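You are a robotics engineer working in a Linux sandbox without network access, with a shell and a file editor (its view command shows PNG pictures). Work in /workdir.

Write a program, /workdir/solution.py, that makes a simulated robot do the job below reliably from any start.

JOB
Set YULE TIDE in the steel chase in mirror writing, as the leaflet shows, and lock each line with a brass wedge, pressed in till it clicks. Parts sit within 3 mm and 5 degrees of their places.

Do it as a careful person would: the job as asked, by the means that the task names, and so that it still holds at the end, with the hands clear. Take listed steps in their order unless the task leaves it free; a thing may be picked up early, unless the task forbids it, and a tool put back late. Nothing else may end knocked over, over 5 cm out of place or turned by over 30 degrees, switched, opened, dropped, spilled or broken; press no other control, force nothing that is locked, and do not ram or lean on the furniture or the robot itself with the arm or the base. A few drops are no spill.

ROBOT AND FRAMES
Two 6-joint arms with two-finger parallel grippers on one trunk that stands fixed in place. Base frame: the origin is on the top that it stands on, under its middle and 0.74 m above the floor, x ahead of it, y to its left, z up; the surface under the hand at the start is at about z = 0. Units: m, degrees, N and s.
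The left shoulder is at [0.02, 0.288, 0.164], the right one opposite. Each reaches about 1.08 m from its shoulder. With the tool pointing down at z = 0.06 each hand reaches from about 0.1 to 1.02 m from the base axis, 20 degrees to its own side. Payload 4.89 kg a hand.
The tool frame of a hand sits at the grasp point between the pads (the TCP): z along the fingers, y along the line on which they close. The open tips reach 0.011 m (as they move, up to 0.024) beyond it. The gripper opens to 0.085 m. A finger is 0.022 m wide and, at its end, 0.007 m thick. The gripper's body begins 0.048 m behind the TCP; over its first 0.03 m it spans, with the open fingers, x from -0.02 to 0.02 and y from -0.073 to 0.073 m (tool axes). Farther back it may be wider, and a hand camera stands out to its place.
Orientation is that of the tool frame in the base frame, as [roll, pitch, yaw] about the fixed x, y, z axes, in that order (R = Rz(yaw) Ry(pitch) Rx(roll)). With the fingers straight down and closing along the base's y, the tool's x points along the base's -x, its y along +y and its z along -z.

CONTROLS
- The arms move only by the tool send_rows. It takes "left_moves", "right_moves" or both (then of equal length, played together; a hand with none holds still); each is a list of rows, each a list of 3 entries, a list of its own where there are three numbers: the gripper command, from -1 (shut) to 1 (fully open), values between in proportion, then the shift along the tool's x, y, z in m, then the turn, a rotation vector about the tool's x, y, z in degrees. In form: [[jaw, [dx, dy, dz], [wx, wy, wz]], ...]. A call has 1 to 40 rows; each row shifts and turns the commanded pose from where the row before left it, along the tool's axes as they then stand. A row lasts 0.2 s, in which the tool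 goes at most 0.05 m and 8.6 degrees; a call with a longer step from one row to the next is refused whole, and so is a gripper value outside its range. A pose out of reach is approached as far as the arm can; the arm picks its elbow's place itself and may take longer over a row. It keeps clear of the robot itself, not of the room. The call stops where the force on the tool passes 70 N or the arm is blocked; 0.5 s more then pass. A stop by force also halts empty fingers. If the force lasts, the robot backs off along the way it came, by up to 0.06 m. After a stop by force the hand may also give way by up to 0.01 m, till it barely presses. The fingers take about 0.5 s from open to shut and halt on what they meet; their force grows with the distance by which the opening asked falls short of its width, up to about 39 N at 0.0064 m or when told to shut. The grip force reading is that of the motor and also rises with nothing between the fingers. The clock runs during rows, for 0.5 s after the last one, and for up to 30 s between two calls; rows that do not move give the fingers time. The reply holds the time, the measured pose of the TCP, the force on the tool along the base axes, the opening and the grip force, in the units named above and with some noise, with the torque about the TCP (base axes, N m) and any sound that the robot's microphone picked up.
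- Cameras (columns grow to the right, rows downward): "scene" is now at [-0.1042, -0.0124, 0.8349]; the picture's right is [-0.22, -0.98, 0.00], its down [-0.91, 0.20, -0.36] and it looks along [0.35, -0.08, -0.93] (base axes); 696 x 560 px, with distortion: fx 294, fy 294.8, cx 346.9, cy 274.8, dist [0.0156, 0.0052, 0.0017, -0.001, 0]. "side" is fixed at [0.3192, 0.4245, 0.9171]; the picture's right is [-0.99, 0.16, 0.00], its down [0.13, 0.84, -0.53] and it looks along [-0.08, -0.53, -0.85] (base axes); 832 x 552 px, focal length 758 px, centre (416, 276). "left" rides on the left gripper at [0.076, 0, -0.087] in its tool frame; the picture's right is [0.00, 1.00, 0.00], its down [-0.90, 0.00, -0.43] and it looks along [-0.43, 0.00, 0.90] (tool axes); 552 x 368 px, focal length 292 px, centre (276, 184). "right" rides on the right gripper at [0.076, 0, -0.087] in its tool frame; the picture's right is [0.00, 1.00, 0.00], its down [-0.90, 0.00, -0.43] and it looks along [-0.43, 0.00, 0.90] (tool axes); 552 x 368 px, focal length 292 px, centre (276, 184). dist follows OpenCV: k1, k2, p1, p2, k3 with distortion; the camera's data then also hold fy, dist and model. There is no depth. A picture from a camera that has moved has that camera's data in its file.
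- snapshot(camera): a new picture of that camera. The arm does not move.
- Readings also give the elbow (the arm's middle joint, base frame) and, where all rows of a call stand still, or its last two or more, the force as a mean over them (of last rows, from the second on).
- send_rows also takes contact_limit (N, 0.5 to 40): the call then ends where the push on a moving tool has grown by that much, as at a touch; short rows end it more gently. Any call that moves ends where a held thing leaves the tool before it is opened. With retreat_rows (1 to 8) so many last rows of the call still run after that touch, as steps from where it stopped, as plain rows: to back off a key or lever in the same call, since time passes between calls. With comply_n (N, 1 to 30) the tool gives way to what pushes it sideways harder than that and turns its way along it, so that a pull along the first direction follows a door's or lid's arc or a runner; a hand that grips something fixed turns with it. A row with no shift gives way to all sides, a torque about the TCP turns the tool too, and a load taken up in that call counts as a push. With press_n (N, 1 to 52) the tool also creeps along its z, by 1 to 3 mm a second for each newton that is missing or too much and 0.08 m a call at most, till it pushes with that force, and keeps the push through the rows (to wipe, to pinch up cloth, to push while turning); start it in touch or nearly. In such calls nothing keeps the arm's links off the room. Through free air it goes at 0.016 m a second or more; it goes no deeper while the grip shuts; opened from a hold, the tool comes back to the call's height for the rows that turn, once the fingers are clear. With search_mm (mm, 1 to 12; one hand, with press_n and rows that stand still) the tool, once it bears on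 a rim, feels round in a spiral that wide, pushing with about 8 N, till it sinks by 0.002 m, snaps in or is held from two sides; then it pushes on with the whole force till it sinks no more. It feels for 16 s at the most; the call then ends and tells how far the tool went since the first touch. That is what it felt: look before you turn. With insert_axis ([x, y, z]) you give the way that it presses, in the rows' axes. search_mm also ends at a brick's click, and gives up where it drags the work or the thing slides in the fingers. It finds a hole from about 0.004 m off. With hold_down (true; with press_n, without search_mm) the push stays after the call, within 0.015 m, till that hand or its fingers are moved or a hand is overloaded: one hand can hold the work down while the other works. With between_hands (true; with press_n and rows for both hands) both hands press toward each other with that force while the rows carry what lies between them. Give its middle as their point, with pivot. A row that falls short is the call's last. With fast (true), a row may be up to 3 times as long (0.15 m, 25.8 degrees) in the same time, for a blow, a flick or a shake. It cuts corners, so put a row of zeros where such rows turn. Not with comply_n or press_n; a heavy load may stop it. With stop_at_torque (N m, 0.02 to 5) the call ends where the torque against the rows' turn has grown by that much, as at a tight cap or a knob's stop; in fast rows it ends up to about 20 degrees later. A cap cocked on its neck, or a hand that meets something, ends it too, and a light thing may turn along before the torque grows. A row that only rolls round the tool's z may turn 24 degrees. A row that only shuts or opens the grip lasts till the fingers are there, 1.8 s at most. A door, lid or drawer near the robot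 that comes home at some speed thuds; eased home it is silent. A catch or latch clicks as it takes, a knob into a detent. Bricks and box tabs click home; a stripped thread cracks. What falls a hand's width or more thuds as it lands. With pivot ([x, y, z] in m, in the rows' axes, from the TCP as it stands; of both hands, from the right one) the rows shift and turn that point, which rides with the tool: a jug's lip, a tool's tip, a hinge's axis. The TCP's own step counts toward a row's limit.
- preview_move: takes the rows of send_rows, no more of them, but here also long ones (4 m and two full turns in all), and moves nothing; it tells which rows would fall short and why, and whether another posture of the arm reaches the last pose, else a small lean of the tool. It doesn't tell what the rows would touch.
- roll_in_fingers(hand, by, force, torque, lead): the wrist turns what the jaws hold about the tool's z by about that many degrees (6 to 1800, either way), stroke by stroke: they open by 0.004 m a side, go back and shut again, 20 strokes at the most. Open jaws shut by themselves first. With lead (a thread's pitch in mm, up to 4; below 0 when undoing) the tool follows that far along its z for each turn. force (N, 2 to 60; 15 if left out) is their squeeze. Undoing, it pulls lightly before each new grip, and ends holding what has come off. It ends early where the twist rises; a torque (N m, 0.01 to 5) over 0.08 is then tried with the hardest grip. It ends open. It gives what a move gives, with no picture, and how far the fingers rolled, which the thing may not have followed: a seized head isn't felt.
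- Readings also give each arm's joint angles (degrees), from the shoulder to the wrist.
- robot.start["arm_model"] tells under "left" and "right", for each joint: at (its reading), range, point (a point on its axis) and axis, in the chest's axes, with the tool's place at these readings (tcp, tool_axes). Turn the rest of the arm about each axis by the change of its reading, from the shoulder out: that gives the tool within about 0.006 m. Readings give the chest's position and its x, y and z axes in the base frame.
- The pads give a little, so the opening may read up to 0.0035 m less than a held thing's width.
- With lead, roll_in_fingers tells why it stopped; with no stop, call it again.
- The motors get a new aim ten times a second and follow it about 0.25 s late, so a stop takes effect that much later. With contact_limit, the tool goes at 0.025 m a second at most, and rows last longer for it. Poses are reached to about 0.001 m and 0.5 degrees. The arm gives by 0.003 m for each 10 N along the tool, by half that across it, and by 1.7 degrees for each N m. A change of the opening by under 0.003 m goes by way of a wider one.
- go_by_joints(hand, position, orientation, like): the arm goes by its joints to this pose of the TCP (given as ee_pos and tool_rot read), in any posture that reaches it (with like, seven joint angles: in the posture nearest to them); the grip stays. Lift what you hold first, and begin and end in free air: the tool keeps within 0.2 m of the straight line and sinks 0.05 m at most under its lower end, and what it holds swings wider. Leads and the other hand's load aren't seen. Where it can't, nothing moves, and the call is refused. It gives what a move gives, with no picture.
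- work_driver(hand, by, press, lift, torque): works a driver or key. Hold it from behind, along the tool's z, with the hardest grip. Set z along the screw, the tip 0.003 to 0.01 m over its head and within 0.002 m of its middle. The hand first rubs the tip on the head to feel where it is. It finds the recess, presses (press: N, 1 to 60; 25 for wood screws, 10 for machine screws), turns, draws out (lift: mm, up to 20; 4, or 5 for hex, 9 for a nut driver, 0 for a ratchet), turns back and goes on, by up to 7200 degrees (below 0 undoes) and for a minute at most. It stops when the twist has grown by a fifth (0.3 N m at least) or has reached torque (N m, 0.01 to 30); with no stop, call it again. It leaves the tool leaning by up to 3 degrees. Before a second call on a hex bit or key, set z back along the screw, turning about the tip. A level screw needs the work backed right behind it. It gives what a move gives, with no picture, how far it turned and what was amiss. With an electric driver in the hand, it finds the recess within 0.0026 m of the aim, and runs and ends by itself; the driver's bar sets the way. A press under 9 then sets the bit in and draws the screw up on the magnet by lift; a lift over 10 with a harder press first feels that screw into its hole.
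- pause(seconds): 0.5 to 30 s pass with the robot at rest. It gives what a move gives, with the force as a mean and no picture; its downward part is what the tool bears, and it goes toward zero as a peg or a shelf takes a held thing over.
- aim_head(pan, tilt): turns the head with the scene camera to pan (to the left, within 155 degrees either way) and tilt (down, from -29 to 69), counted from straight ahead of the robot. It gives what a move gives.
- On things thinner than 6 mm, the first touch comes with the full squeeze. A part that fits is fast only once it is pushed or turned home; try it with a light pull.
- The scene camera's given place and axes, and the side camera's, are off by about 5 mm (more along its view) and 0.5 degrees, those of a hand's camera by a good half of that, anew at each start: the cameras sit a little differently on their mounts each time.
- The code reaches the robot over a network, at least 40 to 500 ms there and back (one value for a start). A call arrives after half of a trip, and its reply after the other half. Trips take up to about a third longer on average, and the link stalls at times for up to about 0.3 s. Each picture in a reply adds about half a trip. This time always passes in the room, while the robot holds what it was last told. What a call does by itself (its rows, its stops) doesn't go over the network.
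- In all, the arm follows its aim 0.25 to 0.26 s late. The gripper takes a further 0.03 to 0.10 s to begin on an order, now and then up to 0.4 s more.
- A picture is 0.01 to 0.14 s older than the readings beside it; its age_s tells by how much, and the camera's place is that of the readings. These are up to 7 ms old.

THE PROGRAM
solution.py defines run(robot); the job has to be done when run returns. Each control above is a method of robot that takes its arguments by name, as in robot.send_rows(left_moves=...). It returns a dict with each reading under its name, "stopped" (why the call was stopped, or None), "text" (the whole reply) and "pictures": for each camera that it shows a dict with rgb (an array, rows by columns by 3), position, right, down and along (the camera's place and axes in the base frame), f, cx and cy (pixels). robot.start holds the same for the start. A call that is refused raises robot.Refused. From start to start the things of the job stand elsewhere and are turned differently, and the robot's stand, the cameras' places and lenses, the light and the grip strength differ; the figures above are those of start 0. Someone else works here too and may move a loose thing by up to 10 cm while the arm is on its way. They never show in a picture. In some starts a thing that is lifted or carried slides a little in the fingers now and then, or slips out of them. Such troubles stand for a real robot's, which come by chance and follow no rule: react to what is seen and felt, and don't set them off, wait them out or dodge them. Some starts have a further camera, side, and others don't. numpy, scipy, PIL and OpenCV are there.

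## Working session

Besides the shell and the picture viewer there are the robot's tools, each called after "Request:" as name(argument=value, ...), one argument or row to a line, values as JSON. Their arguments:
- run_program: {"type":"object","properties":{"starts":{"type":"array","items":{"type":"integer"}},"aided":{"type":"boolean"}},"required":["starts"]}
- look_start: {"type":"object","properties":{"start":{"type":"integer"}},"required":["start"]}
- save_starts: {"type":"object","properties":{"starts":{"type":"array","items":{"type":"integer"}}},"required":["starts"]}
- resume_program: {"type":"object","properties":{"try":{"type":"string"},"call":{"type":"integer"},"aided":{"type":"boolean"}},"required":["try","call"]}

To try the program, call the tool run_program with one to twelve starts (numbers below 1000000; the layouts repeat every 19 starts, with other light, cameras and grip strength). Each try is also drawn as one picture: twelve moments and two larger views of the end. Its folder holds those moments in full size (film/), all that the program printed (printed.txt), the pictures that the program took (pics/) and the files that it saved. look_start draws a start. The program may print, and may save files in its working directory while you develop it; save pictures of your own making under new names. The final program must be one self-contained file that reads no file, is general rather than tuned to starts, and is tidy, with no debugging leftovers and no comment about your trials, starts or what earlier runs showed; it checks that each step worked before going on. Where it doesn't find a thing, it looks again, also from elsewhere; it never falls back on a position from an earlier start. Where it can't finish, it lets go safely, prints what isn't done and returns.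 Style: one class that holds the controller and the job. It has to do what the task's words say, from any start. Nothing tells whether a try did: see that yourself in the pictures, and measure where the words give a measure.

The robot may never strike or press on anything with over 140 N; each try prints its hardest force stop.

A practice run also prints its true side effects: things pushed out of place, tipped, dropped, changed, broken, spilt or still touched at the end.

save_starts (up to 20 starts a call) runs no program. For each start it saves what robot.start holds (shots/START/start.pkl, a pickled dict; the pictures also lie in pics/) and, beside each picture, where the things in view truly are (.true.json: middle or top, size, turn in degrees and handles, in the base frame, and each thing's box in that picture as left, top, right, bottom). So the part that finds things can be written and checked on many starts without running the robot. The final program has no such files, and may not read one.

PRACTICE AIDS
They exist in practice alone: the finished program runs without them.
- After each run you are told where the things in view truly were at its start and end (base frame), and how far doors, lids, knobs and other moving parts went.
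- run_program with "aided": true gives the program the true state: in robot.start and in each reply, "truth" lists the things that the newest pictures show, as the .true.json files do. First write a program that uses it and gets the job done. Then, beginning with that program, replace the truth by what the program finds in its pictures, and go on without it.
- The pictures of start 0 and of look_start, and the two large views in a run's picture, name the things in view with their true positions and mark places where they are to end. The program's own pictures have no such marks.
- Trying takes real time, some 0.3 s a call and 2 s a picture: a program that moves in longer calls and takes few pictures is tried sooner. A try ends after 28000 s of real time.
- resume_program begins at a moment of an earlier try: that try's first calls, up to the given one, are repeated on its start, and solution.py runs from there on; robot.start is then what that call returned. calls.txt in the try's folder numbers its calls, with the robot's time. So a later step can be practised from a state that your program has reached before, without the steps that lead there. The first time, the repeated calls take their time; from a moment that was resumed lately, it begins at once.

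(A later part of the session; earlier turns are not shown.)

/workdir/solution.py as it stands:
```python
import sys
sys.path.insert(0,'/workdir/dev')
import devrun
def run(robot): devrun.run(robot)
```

View /workdir/tmp/m3.png

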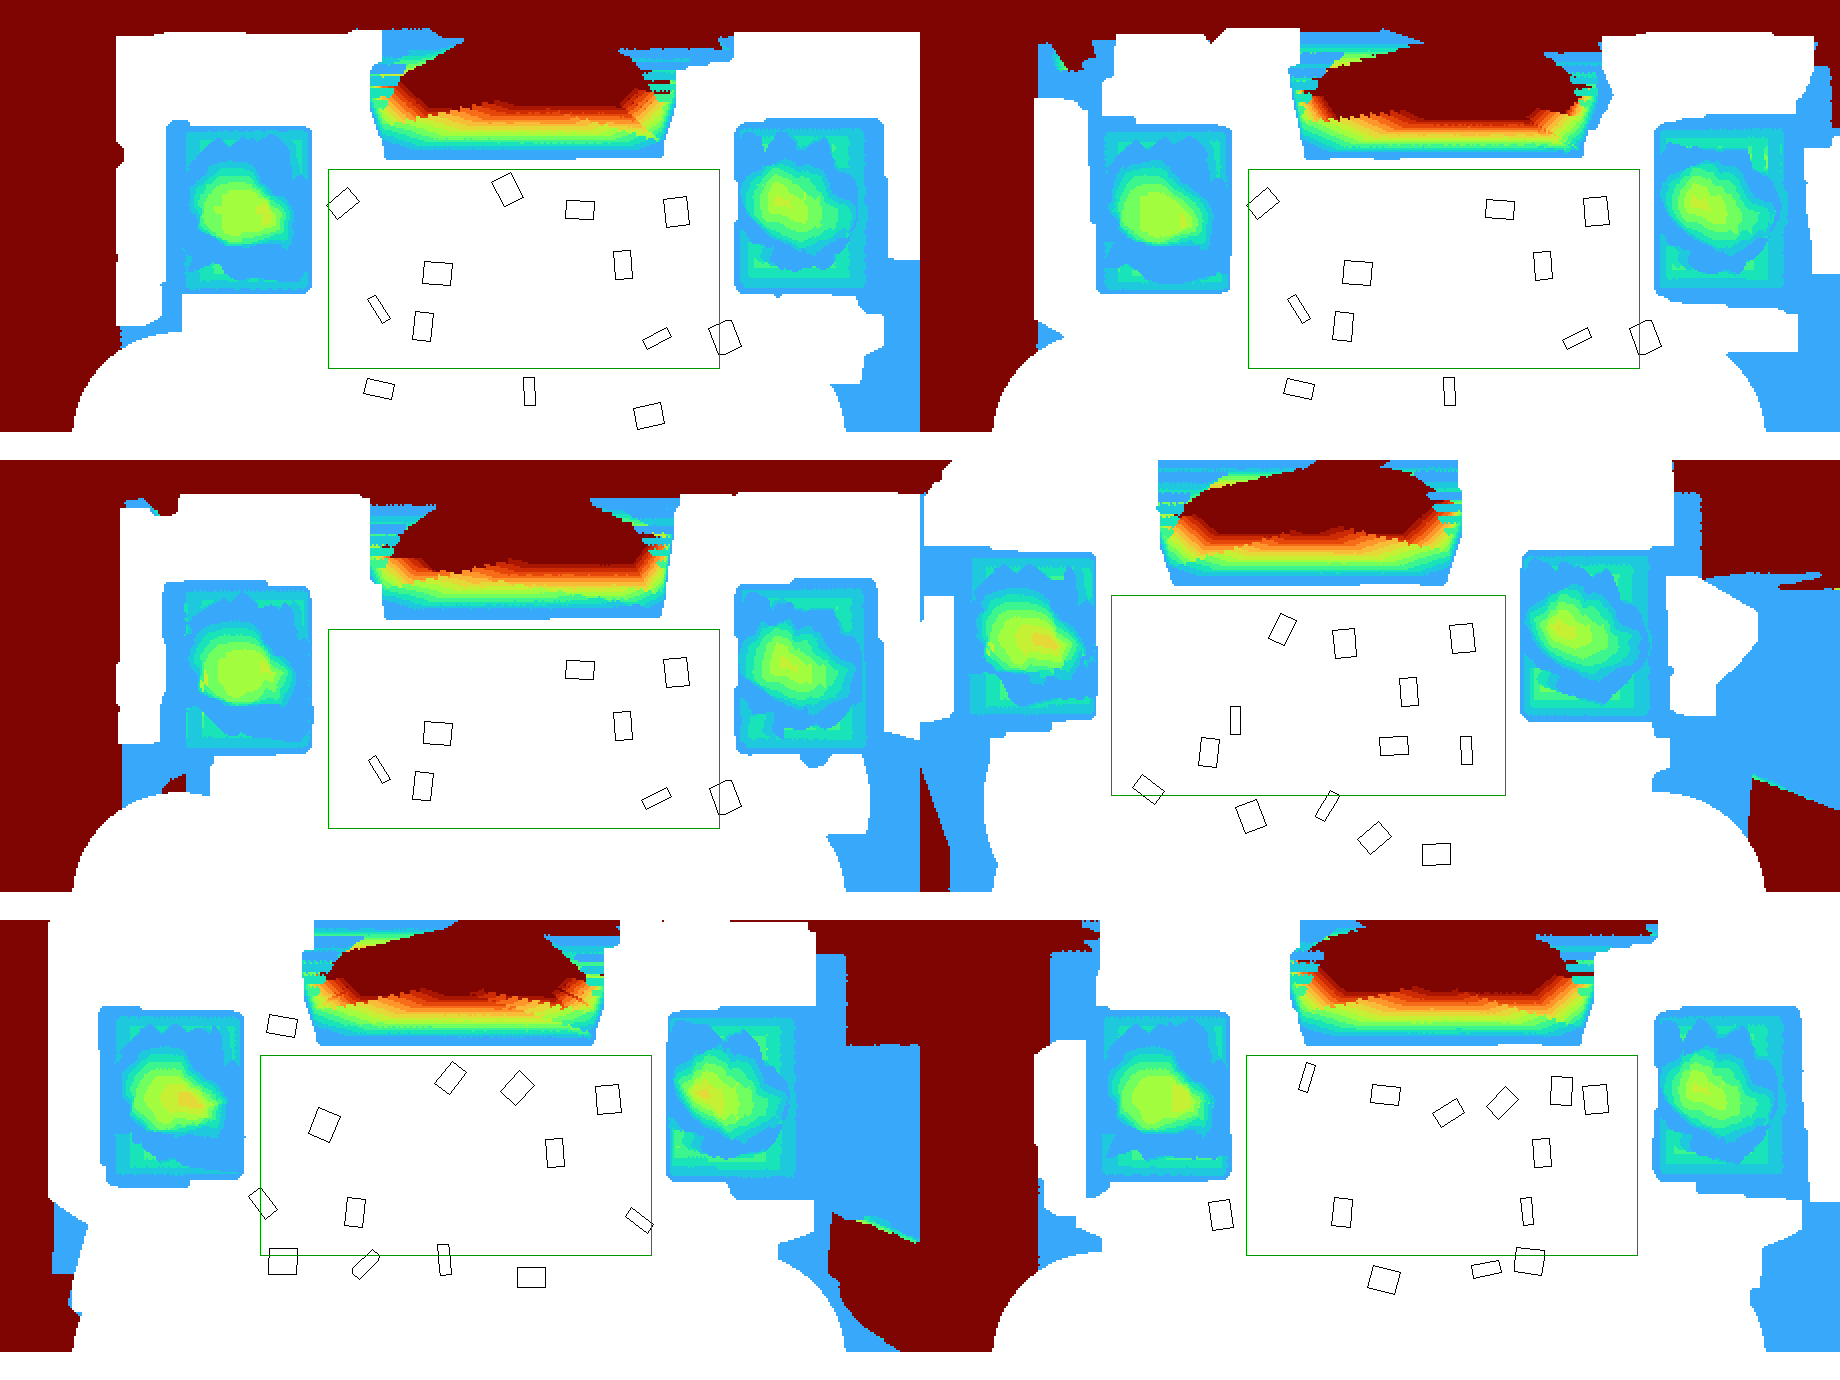

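```bash
cd /workdir/dev; cp -r parts parts_023; cp sol.py sol_023.py; cp sol.py ../solution.py; python -m pyflakes ../solution.py 2>&1 | head; grep -n "open(\|import \|truth\|pickle\|print(" ../solution.py; grep -n "#" ../solution.py | cut -c1-170; md5sum ../solution.py
```

```text
python3.13: No module named pyflakes
3:import re
4:from itertools import islice, product
5:from types import SimpleNamespace
7:import cv2
8:import numpy as np
9:from numpy.linalg import inv, norm
10:from scipy.optimize import least_squares
11:from scipy.spatial.transform import Rotation
1470:            print(f"Setback: {trouble}.")
1486:        print(f"Not set: {', '.join(self.wanted())}." if self.wanted() else "Both lines are set and locked.")
14:# ---------------------------------------------------------------- geometry
128:# ---------------------------------------------------------------- the robot's own shape
208:# ---------------------------------------------------------------- the shapes of the things
212:# Each line as it is set, from the chase's right end to its left: the middle of its pocket
213:# (toward the red triangle), half the pocket's length and the parts.
216:# Each block's width, then the outline of its mirrored letter and of any hole in it, in mm.
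263:    plain, marked, both = (1, 0.5, 0), (0, 0, 1), (0.6, 0.5, 0.6)   # outline, crease, colour
335:# ---------------------------------------------------------------- pictures
341:FIRM = 0.62   # the quality from which a fit is trusted
601:# ---------------------------------------------------------------- the room
607:# Before the room is mapped, the arms stay over the highest level and close to the robot.
777:# ---------------------------------------------------------------- grasps
781:# How a part may be laid down, each with the number of grasps that it then takes to set it.
839:# ---------------------------------------------------------------- the controller and the job
842:# With a hand raised like this, the other arm can pass under it and close by its shoulder.
844:WAY_SPOTS = [(0.36, 0.08), (0.36, -0.05), (0.42, 0.18), (0.27, 0)]   # y toward the hand's own side
845:ARM_GIVE = np.array([0.00015, 0.00015, 0.0003])   # m for each N, with the tool pointing down
847:# Places for the hand cameras, from the chase; y counts toward each hand's own side.
848:# Each row: where it is, the spot that it looks at, and the way that the hand faces.
873:    # ------------------------------------------------------------ what is where
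890:    # ------------------------------------------------------------ moving
956:    # ------------------------------------------------------------ keeping clear
1069:    # ------------------------------------------------------------ looking
1238:    # ------------------------------------------------------------ handling
1388:            if abs(offset()[1]) < 0.0025:   # the block in the pocket tells where that is
1427:    # ------------------------------------------------------------ the job
3a25a31abb874627c230eb3b22ac25bc  ../solution.py
```

Request:
run_program(
  starts=[200,201,202,203,204,205,206,207,208,209,210,211],
)

```text
start 200: the program ran to its end; ended at 1680 s after 1105 calls; force stops 0; side effects: none; picture: runs/024_start200/film.png
truly, at the start (base frame, m): letter y block middle [0.202, 0.142, 0.017], turned -34.0 degrees; letter u block middle [0.237, -0.254, 0.021], turned 111.0 degrees; letter l block middle [0.453, 0.15, 0.021], turned 19.0 degrees; letter e block middle [0.314, -0.2, 0.021], turned 163.0 degrees; letter t block middle [0.184, -0.019, 0.012], turned 50.0 degrees; letter i block middle [0.445, 0.254, 0.021], turned 156.0 degrees; letter d block middle [0.334, 0.256, 0.021], turned 177.0 degrees; letter e block middle [0.365, 0.193, 0.021], turned 92.0 degrees; brass wedge middle [0.488, -0.015, 0.019], turned -160.0 degrees; brass wedge middle [0.16, -0.304, 0.01], turned 89.0 degrees; red t-shirt middle [0.45, 0.429, 0.039]; white shirt tray middle [0.455, 0.425, 0.025], turned -90.0 degrees; type leaflet middle [0.625, 0.005, 0.133], turned -90.0 degrees; letter v block middle [0.45, -0.225, 0.021], turned -85.0 degrees; letter f block middle [0.37, -0.145, 0.021], turned -87.0 degrees; type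 project board middle [0.365, 0.005, 0.005], turned -90.0 degrees
truly, at the end (base frame, m): letter y block middle [0.354, -0.045, 0.024], turned -90.0 degrees; letter u block middle [0.354, -0.013, 0.024], turned -90.0 degrees; letter l block middle [0.354, 0.014, 0.024], turned -90.0 degrees; letter e block middle [0.354, 0.04, 0.024], turned -90.0 degrees; letter t block middle [0.286, -0.041, 0.024], turned -90.0 degrees; letter i block middle [0.286, -0.02, 0.024], turned -90.0 degrees; letter d block middle [0.286, 0.004, 0.024], turned -90.0 degrees; letter e block middle [0.286, 0.035, 0.024], turned -90.0 degrees; brass wedge middle [0.286, 0.057, 0.022], turned -90.0 degrees; brass wedge middle [0.354, 0.062, 0.022], turned -90.0 degrees; red t-shirt middle [0.45, 0.429, 0.039]; blue t-shirt middle [0.459, -0.41, 0.038]; white shirt tray middle [0.455, 0.425, 0.025], turned -90.0 degrees; grey shirt tray middle [0.455, -0.415, 0.025], turned -90.0 degrees; letter v block middle [0.45, -0.225, 0.021], turned -85.0 degrees; letter f block middle [0.37, -0.145, 0.021], turned -87.0 degrees
Setback: the Y slipped out of the fingers.
Setback: the wedge slipped out of the fingers.
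Setback: the wedge slipped out of the fingers.
Both lines are set and locked.

start 201: the program ran to its end; ended at 1086 s after 714 calls; force stops 0; side effects: none; picture: runs/024_start201/film.png
truly, at the start (base frame, m): letter y block middle [0.394, 0.053, 0.021], turned 22.0 degrees; letter u block middle [0.197, -0.36, 0.017], turned -141.0 degrees; letter l block middle [0.373, 0.2, 0.021], turned 162.0 degrees; letter e block middle [0.135, -0.136, 0.012], turned -114.0 degrees; letter t block middle [0.421, -0.041, 0.021], turned 148.0 degrees; letter i block middle [0.453, 0.23, 0.021], turned 34.0 degrees; letter d block middle [0.32, 0.078, 0.021], turned -108.0 degrees; letter e block middle [0.238, 0.246, 0.021], turned 120.0 degrees; brass wedge middle [0.249, -0.206, 0.019], turned 21.0 degrees; brass wedge middle [0.129, -0.263, 0.01], turned -137.0 degrees; type leaflet middle [0.575, -0.045, 0.133], turned -90.0 degrees; red t-shirt middle [0.4, 0.379, 0.039]; letter v block middle [0.4, -0.275, 0.021], turned -85.0 degrees; white shirt tray middle [0.405, 0.375, 0.025], turned -90.0 degrees; letter f block middle [0.32, -0.195, 0.021], turned -87.0 degrees; blue t-shirt middle [0.409, -0.46, 0.038]
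truly, at the end (base frame, m): letter y block middle [0.304, -0.095, 0.024], turned -90.0 degrees; letter u block middle [0.304, -0.063, 0.024], turned -90.0 degrees; letter l block middle [0.304, -0.036, 0.024], turned -90.0 degrees; letter e block middle [0.236, -0.015, 0.024], turned -90.0 degrees; letter t block middle [0.236, -0.091, 0.024], turned -90.0 degrees; letter i block middle [0.236, -0.07, 0.024], turned -90.0 degrees; letter d block middle [0.236, -0.046, 0.024], turned -90.0 degrees; letter e block middle [0.304, -0.01, 0.024], turned -90.0 degrees; brass wedge middle [0.236, 0.007, 0.022], turned 90.0 degrees; brass wedge middle [0.304, 0.012, 0.022], turned -90.0 degrees; red t-shirt middle [0.4, 0.379, 0.039]; blue t-shirt middle [0.409, -0.46, 0.038]; white shirt tray middle [0.405, 0.375, 0.025], turned -90.0 degrees; grey shirt tray middle [0.405, -0.465, 0.025], turned -90.0 degrees; letter v block middle [0.4, -0.275, 0.021], turned -85.0 degrees; letter f block middle [0.32, -0.195, 0.021], turned -87.0 degrees
Both lines are set and locked.

start 202: the program ran to its end; ended at 1585 s after 879 calls; force stops 0; side effects: none; picture: runs/024_start202/film.png
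truly, at the start (base frame, m): letter y block middle [0.437, 0.086, 0.021], turned 77.0 degrees; letter u block middle [0.306, -0.268, 0.021], turned 118.0 degrees; letter l block middle [0.178, 0.276, 0.021], turned -37.0 degrees; letter e block middle [0.372, -0.281, 0.021], turned -92.0 degrees; letter t block middle [0.112, -0.085, 0.012], turned -69.0 degrees; letter i block middle [0.14, 0.049, 0.012], turned -43.0 degrees; letter d block middle [0.451, 0.282, 0.021], turned -139.0 degrees; letter e block middle [0.375, 0.279, 0.021], turned -168.0 degrees; brass wedge middle [0.33, 0.129, 0.019], turned 116.0 degrees; brass wedge middle [0.432, -0.076, 0.019], turned -94.0 degrees; red t-shirt middle [0.4, 0.429, 0.039]; white shirt tray middle [0.405, 0.425, 0.025], turned -90.0 degrees; type leaflet middle [0.575, 0.005, 0.133], turned -90.0 degrees; type project board middle [0.315, 0.005, 0.005], turned -90.0 degrees; steel type chase middle [0.27, 0.005, 0.016], turned -90.0 degrees; letter f block middle [0.32, -0.145, 0.021], turned -87.0 degrees
truly, at the end (base frame, m): letter y block middle [0.304, -0.045, 0.024], turned -90.0 degrees; letter u block middle [0.304, -0.013, 0.024], turned -90.0 degrees; letter l block middle [0.304, 0.014, 0.024], turned -90.0 degrees; letter e block middle [0.304, 0.04, 0.024], turned -90.0 degrees; letter t block middle [0.236, -0.041, 0.024], turned -90.0 degrees; letter i block middle [0.236, -0.02, 0.024], turned 90.0 degrees; letter d block middle [0.236, 0.004, 0.024], turned -90.0 degrees; letter e block middle [0.236, 0.035, 0.024], turned -90.0 degrees; brass wedge middle [0.236, 0.057, 0.022], turned 89.0 degrees; brass wedge middle [0.304, 0.062, 0.022], turned -90.0 degrees; red t-shirt middle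 [0.4, 0.429, 0.039]; blue t-shirt middle [0.409, -0.41, 0.038]; white shirt tray middle [0.405, 0.425, 0.025], turned -90.0 degrees; grey shirt tray middle [0.405, -0.415, 0.025], turned -90.0 degrees; letter v block middle [0.4, -0.225, 0.021], turned -85.0 degrees; letter f block middle [0.32, -0.145, 0.021], turned -87.0 degrees
Setback: the I slipped out of the fingers.
Setback: the fingers missed the wedge.
Both lines are set and locked.

start 203: the program ran to its end; ended at 1690 s after 963 calls; force stops 0; side effects: none; picture: runs/024_start203/film.png
truly, at the start (base frame, m): letter y block middle [0.276, 0.237, 0.012], turned 98.0 degrees; letter u block middle [0.463, -0.274, 0.021], turned 88.0 degrees; letter l block middle [0.429, -0.105, 0.021], turned 32.0 degrees; letter e block middle [0.445, -0.185, 0.021], turned 45.0 degrees; letter t block middle [0.207, -0.226, 0.018], turned 172.0 degrees; letter i block middle [0.483, 0.108, 0.021], turned 74.0 degrees; letter d block middle [0.179, -0.007, 0.012], turned -14.0 degrees; letter e block middle [0.456, -0.01, 0.021], turned 173.0 degrees; brass wedge middle [0.195, -0.161, 0.008], turned -173.0 degrees; brass wedge middle [0.282, -0.222, 0.019], turned -85.0 degrees; type leaflet middle [0.625, -0.095, 0.133], turned -90.0 degrees; blue t-shirt middle [0.459, -0.509, 0.038]; letter v block middle [0.45, -0.325, 0.021], turned -85.0 degrees; grey shirt tray middle [0.455, -0.515, 0.025], turned -90.0 degrees; type project board middle [0.365, -0.095, 0.005], turned -90.0 degrees; letter f block middle [0.37, -0.245, 0.021], turned -87.0 degrees
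truly, at the end (base frame, m): letter y block middle [0.354, -0.145, 0.024], turned -90.0 degrees; letter u block middle [0.354, -0.113, 0.024], turned -90.0 degrees; letter l block middle [0.354, -0.085, 0.024], turned -90.0 degrees; letter e block middle [0.354, -0.06, 0.024], turned -90.0 degrees; letter t block middle [0.286, -0.141, 0.024], turned -90.0 degrees; letter i block middle [0.286, -0.119, 0.024], turned -90.0 degrees; letter d block middle [0.286, -0.096, 0.024], turned -90.0 degrees; letter e block middle [0.286, -0.064, 0.024], turned -91.0 degrees; brass wedge middle [0.354, -0.037, 0.022], turned -90.0 degrees; brass wedge middle [0.286, -0.042, 0.022], turned -90.0 degrees; red t-shirt middle [0.45, 0.329, 0.039]; blue t-shirt middle [0.459, -0.509, 0.038]; white shirt tray middle [0.455, 0.325, 0.025], turned -90.0 degrees; grey shirt tray middle [0.455, -0.515, 0.025], turned -90.0 degrees; letter v block middle [0.45, -0.325, 0.021], turned -85.0 degrees; letter f block middle [0.37, -0.245, 0.021], turned -87.0 degrees
Setback: the Y slipped out of the fingers.
Setback: the wedge slipped out of the fingers.
Both lines are set and locked.

start 204: the program ran to its end; ended at 1069 s after 781 calls; force stops 0; side effects: none; picture: runs/024_start204/film.png
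truly, at the start (base frame, m): letter y block middle [0.349, 0.172, 0.021], turned 20.0 degrees; letter u block middle [0.152, -0.204, 0.012], turned -132.0 degrees; letter l block middle [0.41, 0.145, 0.021], turned -126.0 degrees; letter e block middle [0.467, -0.088, 0.021], turned 108.0 degrees; letter t block middle [0.479, 0.094, 0.021], turned 110.0 degrees; letter i block middle [0.343, 0.291, 0.021], turned 171.0 degrees; letter d block middle [0.274, 0.267, 0.021], turned 179.0 degrees; letter e block middle [0.22, 0.148, 0.021], turned 99.0 degrees; brass wedge middle [0.247, -0.233, 0.019], turned -53.0 degrees; brass wedge middle [0.223, -0.14, 0.019], turned -19.0 degrees; type leaflet middle [0.625, 0.005, 0.133], turned -90.0 degrees; red t-shirt middle [0.45, 0.429, 0.039]; white shirt tray middle [0.455, 0.425, 0.025], turned -90.0 degrees; letter v block middle [0.45, -0.225, 0.021], turned -85.0 degrees; letter f block middle [0.37, -0.145, 0.021], turned -87.0 degrees; type project board middle [0.365, 0.005, 0.005], turned -90.0 degrees
truly, at the end (base frame, m): letter y block middle [0.355, -0.045, 0.024], turned -90.0 degrees; letter u block middle [0.354, -0.013, 0.024], turned -90.0 degrees; letter l block middle [0.355, 0.014, 0.024], turned -90.0 degrees; letter e block middle [0.354, 0.04, 0.024], turned -89.0 degrees; letter t block middle [0.286, -0.041, 0.024], turned -90.0 degrees; letter i block middle [0.287, -0.02, 0.024], turned -90.0 degrees; letter d block middle [0.287, 0.004, 0.024], turned -90.0 degrees; letter e block middle [0.287, 0.035, 0.024], turned -90.0 degrees; brass wedge middle [0.354, 0.063, 0.022], turned -90.0 degrees; brass wedge middle [0.286, 0.057, 0.022], turned 90.0 degrees; red t-shirt middle [0.45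, 0.429, 0.039]; blue t-shirt middle [0.459, -0.41, 0.038]; white shirt tray middle [0.455, 0.425, 0.025], turned -90.0 degrees; grey shirt tray middle [0.455, -0.415, 0.025], turned -90.0 degrees; letter v block middle [0.45, -0.225, 0.021], turned -85.0 degrees; letter f block middle [0.37, -0.145, 0.021], turned -87.0 degrees
Setback: the Y slipped out of the fingers.
Both lines are set and locked.

start 205: the program ran to its end; ended at 937 s after 621 calls; force stops 0; side effects: none; picture: runs/024_start205/film.png
truly, at the start (base frame, m): letter y block middle [0.24, 0.277, 0.021], turned -171.0 degrees; letter u block middle [0.437, -0.06, 0.021], turned -92.0 degrees; letter l block middle [0.489, 0.281, 0.021], turned 71.0 degrees; letter e block middle [0.355, -0.212, 0.021], turned 135.0 degrees; letter t block middle [0.276, -0.231, 0.021], turned 2.0 degrees; letter i block middle [0.369, 0.228, 0.021], turned -62.0 degrees; letter d block middle [0.202, 0.002, 0.017], turned 179.0 degrees; letter e block middle [0.24, 0.219, 0.021], turned 73.0 degrees; brass wedge middle [0.247, -0.288, 0.019], turned 91.0 degrees; brass wedge middle [0.431, 0.004, 0.019], turned 144.0 degrees; red t-shirt middle [0.45, 0.429, 0.039]; white shirt tray middle [0.455, 0.425, 0.025], turned -90.0 degrees; type leaflet middle [0.625, 0.005, 0.133], turned -90.0 degrees; blue t-shirt middle [0.459, -0.41, 0.038]; letter v block middle [0.45, -0.225, 0.021], turned -85.0 degrees; grey shirt tray middle [0.455, -0.415, 0.025], turned -90.0 degrees
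truly, at the end (base frame, m): letter y block middle [0.354, -0.045, 0.024], turned -90.0 degrees; letter u block middle [0.354, -0.013, 0.024], turned -90.0 degrees; letter l block middle [0.354, 0.014, 0.024], turned -90.0 degrees; letter e block middle [0.354, 0.04, 0.024], turned -90.0 degrees; letter t block middle [0.286, -0.041, 0.024], turned -90.0 degrees; letter i block middle [0.286, -0.02, 0.024], turned -90.0 degrees; letter d block middle [0.286, 0.004, 0.024], turned -90.0 degrees; letter e block middle [0.286, 0.035, 0.024], turned -90.0 degrees; brass wedge middle [0.354, 0.062, 0.022], turned -90.0 degrees; brass wedge middle [0.286, 0.057, 0.022], turned -90.0 degrees; red t-shirt middle [0.45, 0.429, 0.039]; blue t-shirt middle [0.459, -0.41, 0.038]; white shirt tray middle [0.455, 0.425, 0.025], turned -90.0 degrees; letter v block middle [0.45, -0.225, 0.021], turned -85.0 degrees; grey shirt tray middle [0.455, -0.415, 0.025], turned -90.0 degrees; letter f block middle [0.37, -0.145, 0.021], turned -87.0 degrees
Both lines are set and locked.

start 206: the program ran to its end; ended at 1151 s after 692 calls; force stops 0; side effects: none; picture: runs/024_start206/film.png
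truly, at the start (base frame, m): letter y block middle [0.335, 0.251, 0.021], turned -114.0 degrees; letter u block middle [0.289, -0.274, 0.021], turned -95.0 degrees; letter l block middle [0.166, 0.258, 0.021], turned -174.0 degrees; letter e block middle [0.277, -0.206, 0.021], turned 95.0 degrees; letter t block middle [0.088, 0.017, 0.012], turned -29.0 degrees; letter i block middle [0.414, 0.057, 0.021], turned 73.0 degrees; letter d block middle [0.232, 0.317, 0.017], turned 49.0 degrees; letter e block middle [0.136, 0.117, 0.012], turned -9.0 degrees; brass wedge middle [0.142, -0.076, 0.01], turned 17.0 degrees; brass wedge middle [0.146, -0.136, 0.008], turned 3.0 degrees; red t-shirt middle [0.4, 0.429, 0.039]; type leaflet middle [0.58, -0.019, 0.133], turned -90.0 degrees; white shirt tray middle [0.405, 0.425, 0.025], turned -90.0 degrees; type project board middle [0.315, 0.005, 0.005], turned -90.0 degrees; steel type chase middle [0.27, 0.005, 0.016], turned -90.0 degrees; letter p block middle [0.23, 0.155, 0.021], turned -96.0 degrees
truly, at the end (base frame, m): letter y block middle [0.304, -0.045, 0.024], turned -90.0 degrees; letter u block middle [0.304, -0.013, 0.024], turned -90.0 degrees; letter l block middle [0.304, 0.014, 0.024], turned -90.0 degrees; letter e block middle [0.304, 0.041, 0.024], turned -90.0 degrees; letter t block middle [0.236, -0.041, 0.024], turned -90.0 degrees; letter i block middle [0.236, -0.019, 0.024], turned 90.0 degrees; letter d block middle [0.236, 0.004, 0.024], turned -90.0 degrees; letter e block middle [0.236, 0.035, 0.024], turned -90.0 degrees; brass wedge middle [0.236, 0.058, 0.022], turned -90.0 degrees; brass wedge middle [0.304, 0.063, 0.022], turned 90.0 degrees; red t-shirt middle [0.4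, 0.429, 0.039]; blue t-shirt middle [0.409, -0.41, 0.038]; grey shirt tray middle [0.405, -0.415, 0.025], turned -90.0 degrees; white shirt tray middle [0.405, 0.425, 0.025], turned -90.0 degrees; letter v block middle [0.4, -0.225, 0.021], turned -85.0 degrees; letter f block middle [0.32, -0.145, 0.021], turned -87.0 degrees
Both lines are set and locked.

start 207: the program ran to its end; ended at 2166 s after 1165 calls; force stops 0; side effects: none; picture: runs/024_start207/film.png
truly, at the start (base frame, m): letter y block middle [0.115, 0.159, 0.012], turned -25.0 degrees; letter u block middle [0.198, -0.304, 0.021], turned 68.0 degrees; letter l block middle [0.078, 0.071, 0.012], turned -137.0 degrees; letter e block middle [0.335, -0.328, 0.021], turned 141.0 degrees; letter t block middle [0.431, 0.04, 0.021], turned 62.0 degrees; letter i block middle [0.287, 0.215, 0.021], turned 57.0 degrees; letter d block middle [0.385, -0.033, 0.021], turned 158.0 degrees; letter e block middle [0.387, 0.17, 0.021], turned 131.0 degrees; brass wedge middle [0.448, -0.134, 0.019], turned 163.0 degrees; brass wedge middle [0.237, -0.192, 0.019], turned 13.0 degrees; letter v block middle [0.4, -0.275, 0.021], turned -85.0 degrees; type leaflet middle [0.575, -0.045, 0.133], turned -90.0 degrees; red t-shirt middle [0.4, 0.379, 0.039]; white shirt tray middle [0.405, 0.375, 0.025], turned -90.0 degrees; letter f block middle [0.32, -0.195, 0.021], turned -87.0 degrees; blue t-shirt middle [0.409, -0.46, 0.038]
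truly, at the end (base frame, m): letter y block middle [0.304, -0.095, 0.024], turned -90.0 degrees; letter u block middle [0.304, -0.063, 0.024], turned -90.0 degrees; letter l block middle [0.304, -0.036, 0.024], turned -90.0 degrees; letter e block middle [0.304, -0.01, 0.024], turned -90.0 degrees; letter t block middle [0.236, -0.091, 0.024], turned -90.0 degrees; letter i block middle [0.236, -0.07, 0.024], turned -90.0 degrees; letter d block middle [0.236, -0.046, 0.024], turned -90.0 degrees; letter e block middle [0.236, -0.015, 0.024], turned -90.0 degrees; brass wedge middle [0.304, 0.012, 0.022], turned 90.0 degrees; brass wedge middle [0.236, 0.007, 0.022], turned 90.0 degrees; blue t-shirt middle [0.409, -0.46, 0.038]; red t-shirt middle [0.4, 0.379, 0.039]; grey shirt tray middle [0.405, -0.465, 0.025], turned -90.0 degrees; white shirt tray middle [0.405, 0.375, 0.025], turned -90.0 degrees; letter v block middle [0.4, -0.275, 0.021], turned -85.0 degrees; letter f block middle [0.32, -0.195, 0.021], turned -87.0 degrees
Setback: the U slipped out of the fingers.
Setback: the wedge slipped out of the fingers.
Setback: the wedge slipped out of the fingers.
Both lines are set and locked.

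start 208: the program ran to its end; ended at 1812 s after 1084 calls; force stops 0; side effects: none; picture: runs/024_start208/film.png
truly, at the start (base frame, m): letter y block middle [0.434, -0.072, 0.021], turned 117.0 degrees; letter u block middle [0.094, -0.284, 0.012], turned 12.0 degrees; letter l block middle [0.135, 0.121, 0.012], turned -118.0 degrees; letter e block middle [0.403, -0.181, 0.021], turned 176.0 degrees; letter t block middle [0.211, -0.398, 0.018], turned -66.0 degrees; letter i block middle [0.255, 0.121, 0.021], turned -59.0 degrees; letter d block middle [0.309, 0.033, 0.021], turned 176.0 degrees; letter e block middle [0.414, 0.175, 0.021], turned -141.0 degrees; brass wedge middle [0.21, -0.296, 0.019], turned 27.0 degrees; brass wedge middle [0.131, -0.105, 0.01], turned -89.0 degrees; blue t-shirt middle [0.409, -0.509, 0.038]; type leaflet middle [0.575, -0.095, 0.133], turned -90.0 degrees; grey shirt tray middle [0.405, -0.515, 0.025], turned -90.0 degrees; letter v block middle [0.4, -0.325, 0.021], turned -85.0 degrees; letter f block middle [0.32, -0.245, 0.021], turned -87.0 degrees; type project board middle [0.315, -0.095, 0.005], turned -90.0 degrees
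truly, at the end (base frame, m): letter y block middle [0.304, -0.145, 0.024], turned -90.0 degrees; letter u block middle [0.304, -0.113, 0.024], turned -90.0 degrees; letter l block middle [0.304, -0.085, 0.024], turned -90.0 degrees; letter e block middle [0.236, -0.065, 0.024], turned -90.0 degrees; letter t block middle [0.236, -0.141, 0.024], turned -90.0 degrees; letter i block middle [0.236, -0.119, 0.024], turned 90.0 degrees; letter d block middle [0.236, -0.096, 0.024], turned -90.0 degrees; letter e block middle [0.304, -0.06, 0.024], turned -89.0 degrees; brass wedge middle [0.236, -0.042, 0.022], turned 90.0 degrees; brass wedge middle [0.304, -0.037, 0.022], turned -90.0 degrees; red t-shirt middle [0.4, 0.329, 0.039]; blue t-shirt middle [0.409, -0.509, 0.038]; white shirt tray middle [0.405, 0.325, 0.025], turned -90.0 degrees; grey shirt tray middle [0.405, -0.515, 0.025], turned -90.0 degrees; letter v block middle [0.4, -0.325, 0.021], turned -85.0 degrees; letter f block middle [0.32, -0.245, 0.021], turned -87.0 degrees
Setback: the I slipped out of the fingers.
Both lines are set and locked.

start 209: the program ran to its end; ended at 1314 s after 844 calls; force stops 0; side effects: none; picture: runs/024_start209/film.png
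truly, at the start (base frame, m): letter y block middle [0.149, 0.223, 0.017], turned 54.0 degrees; letter u block middle [0.287, -0.31, 0.021], turned -177.0 degrees; letter l block middle [0.15, -0.062, 0.017], turned -93.0 degrees; letter e block middle [0.219, -0.287, 0.021], turned -126.0 degrees; letter t block middle [0.42, -0.107, 0.021], turned -5.0 degrees; letter i block middle [0.148, 0.035, 0.016], turned 47.0 degrees; letter d block middle [0.398, 0.088, 0.021], turned 54.0 degrees; letter e block middle [0.078, 0.111, 0.012], turned 127.0 degrees; brass wedge middle [0.239, -0.412, 0.01], turned -171.0 degrees; brass wedge middle [0.129, -0.197, 0.01], turned 91.0 degrees; type leaflet middle [0.578, 0.007, 0.133], turned -89.0 degrees; blue t-shirt middle [0.409, -0.459, 0.038]; grey shirt tray middle [0.405, -0.465, 0.025], turned -90.0 degrees; letter v block middle [0.4, -0.275, 0.021], turned -85.0 degrees; letter f block middle [0.32, -0.195, 0.021], turned -87.0 degrees; type project board middle [0.315, -0.045, 0.005], turned -90.0 degrees
truly, at the end (base frame, m): letter y block middle [0.304, -0.095, 0.024], turned -90.0 degrees; letter u block middle [0.304, -0.063, 0.024], turned -90.0 degrees; letter l block middle [0.304, -0.036, 0.024], turned -90.0 degrees; letter e block middle [0.304, -0.01, 0.024], turned -90.0 degrees; letter t block middle [0.236, -0.091, 0.024], turned -90.0 degrees; letter i block middle [0.236, -0.069, 0.024], turned -90.0 degrees; letter d block middle [0.236, -0.046, 0.024], turned -90.0 degrees; letter e block middle [0.236, -0.015, 0.024], turned -90.0 degrees; brass wedge middle [0.304, 0.013, 0.022], turned 90.0 degrees; brass wedge middle [0.236, 0.007, 0.022], turned 90.0 degrees; red t-shirt middle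 [0.4, 0.379, 0.039]; blue t-shirt middle [0.409, -0.459, 0.038]; grey shirt tray middle [0.405, -0.465, 0.025], turned -90.0 degrees; white shirt tray middle [0.405, 0.375, 0.025], turned -90.0 degrees; letter v block middle [0.4, -0.275, 0.021], turned -85.0 degrees; letter f block middle [0.32, -0.195, 0.021], turned -87.0 degrees
Setback: the Y slipped out of the fingers.
Both lines are set and locked.

start 210: the program ran to its end; ended at 937 s after 621 calls; force stops 0; side effects: none; picture: runs/024_start210/film.png
truly, at the start (base frame, m): letter y block middle [0.443, 0.052, 0.021], turned 94.0 degrees; letter u block middle [0.127, -0.086, 0.012], turned -178.0 degrees; letter l block middle [0.225, 0.346, 0.021], turned 142.0 degrees; letter e block middle [0.29, -0.022, 0.021], turned 1.0 degrees; letter t block middle [0.152, 0.007, 0.012], turned 41.0 degrees; letter i block middle [0.328, 0.215, 0.021], turned -91.0 degrees; letter d block middle [0.184, 0.192, 0.012], turned 112.0 degrees; letter e block middle [0.464, 0.145, 0.021], turned -115.0 degrees; brass wedge middle [0.282, -0.131, 0.019], turned 91.0 degrees; brass wedge middle [0.2, 0.078, 0.015], turned -120.0 degrees; type leaflet middle [0.625, 0.105, 0.133], turned -90.0 degrees; red t-shirt middle [0.45, 0.529, 0.039]; letter v block middle [0.45, -0.125, 0.021], turned -85.0 degrees; white shirt tray middle [0.455, 0.525, 0.025], turned -90.0 degrees; letter f block middle [0.37, -0.045, 0.021], turned -87.0 degrees; blue t-shirt middle [0.459, -0.31, 0.038]
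truly, at the end (base frame, m): letter y block middle [0.354, 0.055, 0.024], turned -90.0 degrees; letter u block middle [0.354, 0.087, 0.024], turned -90.0 degrees; letter l block middle [0.354, 0.114, 0.024], turned -90.0 degrees; letter e block middle [0.354, 0.14, 0.024], turned -91.0 degrees; letter t block middle [0.286, 0.059, 0.024], turned -90.0 degrees; letter i block middle [0.286, 0.08, 0.024], turned -90.0 degrees; letter d block middle [0.286, 0.104, 0.024], turned -90.0 degrees; letter e block middle [0.286, 0.135, 0.024], turned -90.0 degrees; brass wedge middle [0.286, 0.157, 0.022], turned 90.0 degrees; brass wedge middle [0.354, 0.162, 0.022], turned 89.0 degrees; blue t-shirt middle [0.459, -0.31, 0.038]; red t-shirt middle [0.45, 0.529, 0.039]; grey shirt tray middle [0.455, -0.315, 0.025], turned -90.0 degrees; white shirt tray middle [0.455, 0.525, 0.025], turned -90.0 degrees; letter v block middle [0.45, -0.125, 0.021], turned -85.0 degrees; letter p block middle [0.28, 0.255, 0.021], turned -96.0 degrees
Both lines are set and locked.

start 211: the program ran to its end; ended at 1439 s after 941 calls; force stops 0; side effects: none; picture: runs/024_start211/film.png
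truly, at the start (base frame, m): letter y block middle [0.15, -0.042, 0.012], turned 95.0 degrees; letter u block middle [0.432, -0.06, 0.021], turned 52.0 degrees; letter l block middle [0.358, 0.266, 0.021], turned 96.0 degrees; letter e block middle [0.472, 0.179, 0.021], turned 84.0 degrees; letter t block middle [0.279, -0.264, 0.021], turned 66.0 degrees; letter i block middle [0.195, 0.176, 0.007], turned 21.0 degrees; letter d block middle [0.258, 0.305, 0.02], turned -166.0 degrees; letter e block middle [0.346, 0.193, 0.021], turned 2.0 degrees; brass wedge middle [0.486, -0.013, 0.019], turned 171.0 degrees; brass wedge middle [0.243, -0.187, 0.019], turned -110.0 degrees; type leaflet middle [0.625, 0.005, 0.133], turned -90.0 degrees; letter v block middle [0.45, -0.225, 0.021], turned -85.0 degrees; letter f block middle [0.37, -0.145, 0.021], turned -87.0 degrees; red t-shirt middle [0.45, 0.429, 0.039]; white shirt tray middle [0.455, 0.425, 0.025], turned -90.0 degrees; type project board middle [0.365, 0.005, 0.005], turned -90.0 degrees
truly, at the end (base frame, m): letter y block middle [0.354, -0.045, 0.024], turned -90.0 degrees; letter u block middle [0.354, -0.013, 0.024], turned -90.0 degrees; letter l block middle [0.354, 0.014, 0.024], turned -90.0 degrees; letter e block middle [0.286, 0.035, 0.024], turned -90.0 degrees; letter t block middle [0.286, -0.041, 0.024], turned -90.0 degrees; letter i block middle [0.286, -0.02, 0.024], turned 90.0 degrees; letter d block middle [0.286, 0.004, 0.024], turned -90.0 degrees; letter e block middle [0.354, 0.04, 0.024], turned -89.0 degrees; brass wedge middle [0.354, 0.063, 0.022], turned 90.0 degrees; brass wedge middle [0.286, 0.057, 0.022], turned -90.0 degrees; red t-shirt middle [0.45,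 0.429, 0.039]; blue t-shirt middle [0.459, -0.41, 0.038]; white shirt tray middle [0.455, 0.425, 0.025], turned -90.0 degrees; grey shirt tray middle [0.455, -0.415, 0.025], turned -90.0 degrees; letter v block middle [0.45, -0.225, 0.021], turned -85.0 degrees; letter f block middle [0.37, -0.145, 0.021], turned -87.0 degrees
Setback: the Y slipped out of the fingers.
Setback: the wedge slipped out of the fingers.
Both lines are set and locked.
```

```bash
cd /workdir/runs; ls 024_start207 | head; head -c 600 024_start207/calls.txt; echo; grep -n -i "left the tool" 024_*/calls.txt | cut -c1-260; cat 024_start207/printed.txt
```

```text
calls.txt
film
film.png
pics
printed.txt
solution.py
1 1.2 s send_rows
2 2.6 s send_rows
3 3.0 s preview_move
4 5.0 s send_rows
5 5.4 s preview_move
6 7.5 s send_rows
7 8.2 s preview_move
8 10.7 s send_rows
9 12.2 s pause
10 12.7 s snapshot
11 13.5 s preview_move
12 16.0 s send_rows
13 16.5 s preview_move
14 19.0 s send_rows
15 20.5 s pause
16 21.0 s snapshot
17 23.3 s preview_move
18 24.5 s send_rows
19 28.3 s send_rows
20 29.7 s pause
21 30.2 s snapshot
22 31.1 s preview_move
23 36.0 s send_rows
24 37.4 s pause
25 37.8 s snapshot
26 38.6 s preview_move
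27 41.0 s send_rows
28 41.4 s preview_move
29 45.0 s send_rows
30 46.6 s pause
31 47.0 s sna
Setback: the U slipped out of the fingers.
Setback: the wedge slipped out of the fingers.
Setback: the wedge slipped out of the fingers.
Both lines are set and locked.
```

View /workdir/runs/024_start207/film.png

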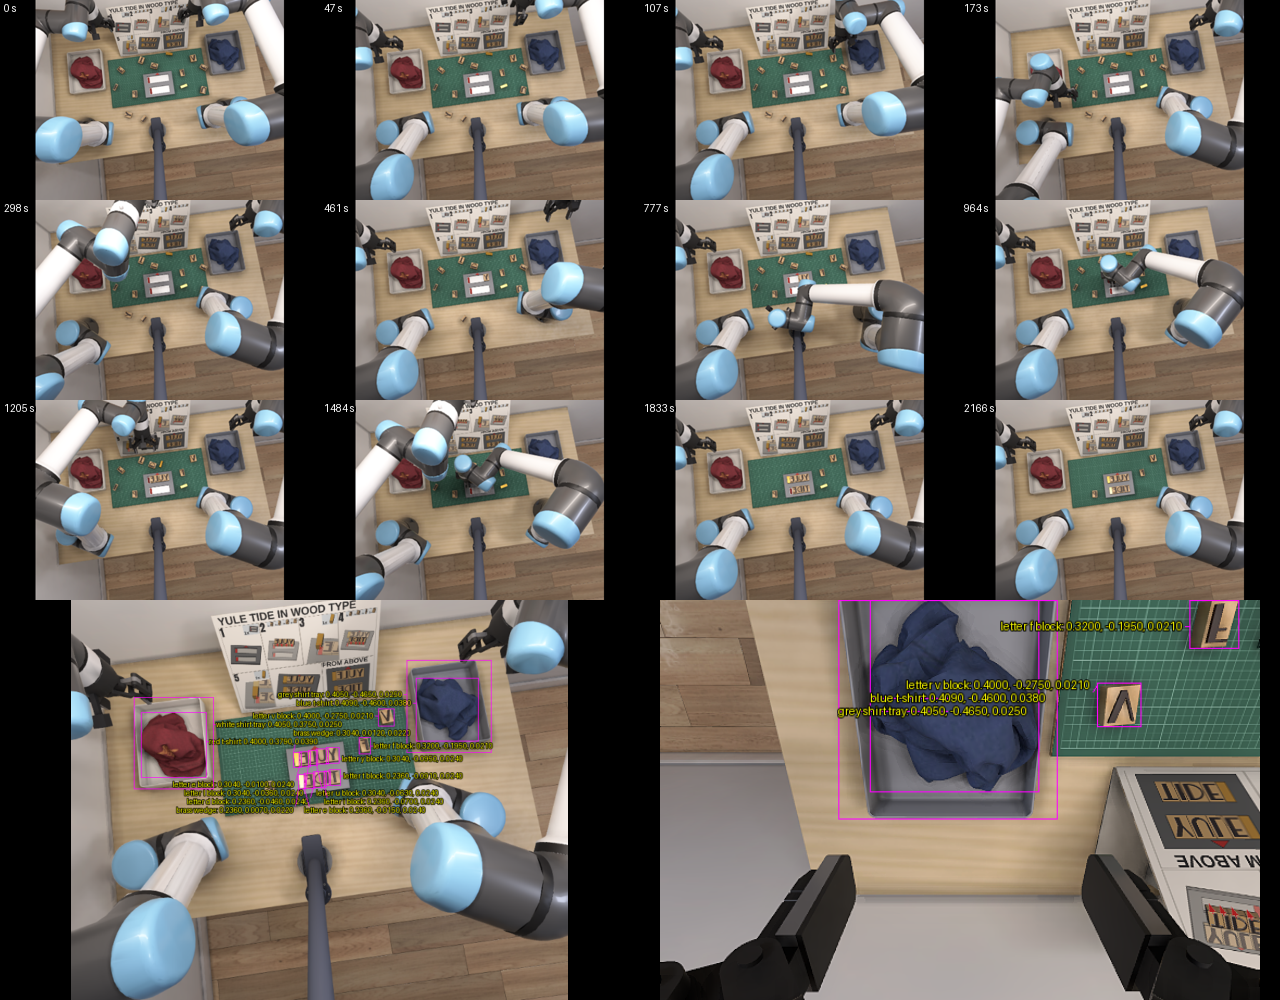

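```bash
cd /workdir; md5sum solution.py dev/sol.py; wc -l solution.py; ls runs | tail -15; ls dev
```

```text
3a25a31abb874627c230eb3b22ac25bc  solution.py
3a25a31abb874627c230eb3b22ac25bc  dev/sol.py
1490 solution.py
023_start151
023_start153
023_start155
024_start200
024_start201
024_start202
024_start203
024_start204
024_start205
024_start206
024_start207
024_start208
024_start209
024_start210
024_start211
__pycache__
all.sh
base.py
build.sh
collect.py
data.py
devrun.py
e1.py
e2.py
e3.py
e4.py
e5.py
ed.py
geo.py
kin.py
lib.py
logged.py
m.py
mm.py
mont.py
old
parts
parts_014
parts_018
parts_020
parts_023
probe.py
rd.py
sol.py
sol_014.py
sol_018.py
sol_020.py
sol_023.py
stub.py
summ.py
t1.py
t10.py
t11.py
t12.py
t13.py
t14.py
t15.py
t16.py
t17.py
t18.py
t2.py
t20.py
t21.py
t22.py
t23.py
t24.py
t25.py
t26.py
t27.py
t28.py
t29.py
t3.py
t30.py
t31.py
t32.py
t33.py
t34.py
t35.py
t36.py
t37.py
t38.py
t39.py
t4.py
t40.py
t41.py
t42.py
t43.py
t44.py
t45.py
t46.py
t47.py
t48.py
t49.py
t5.py
t50.py
t51.py
t52.py
t53.py
t54.py
t55.py
t56.py
t57.py
t6.py
t7.py
t8.py
t9.py
v1.py
```

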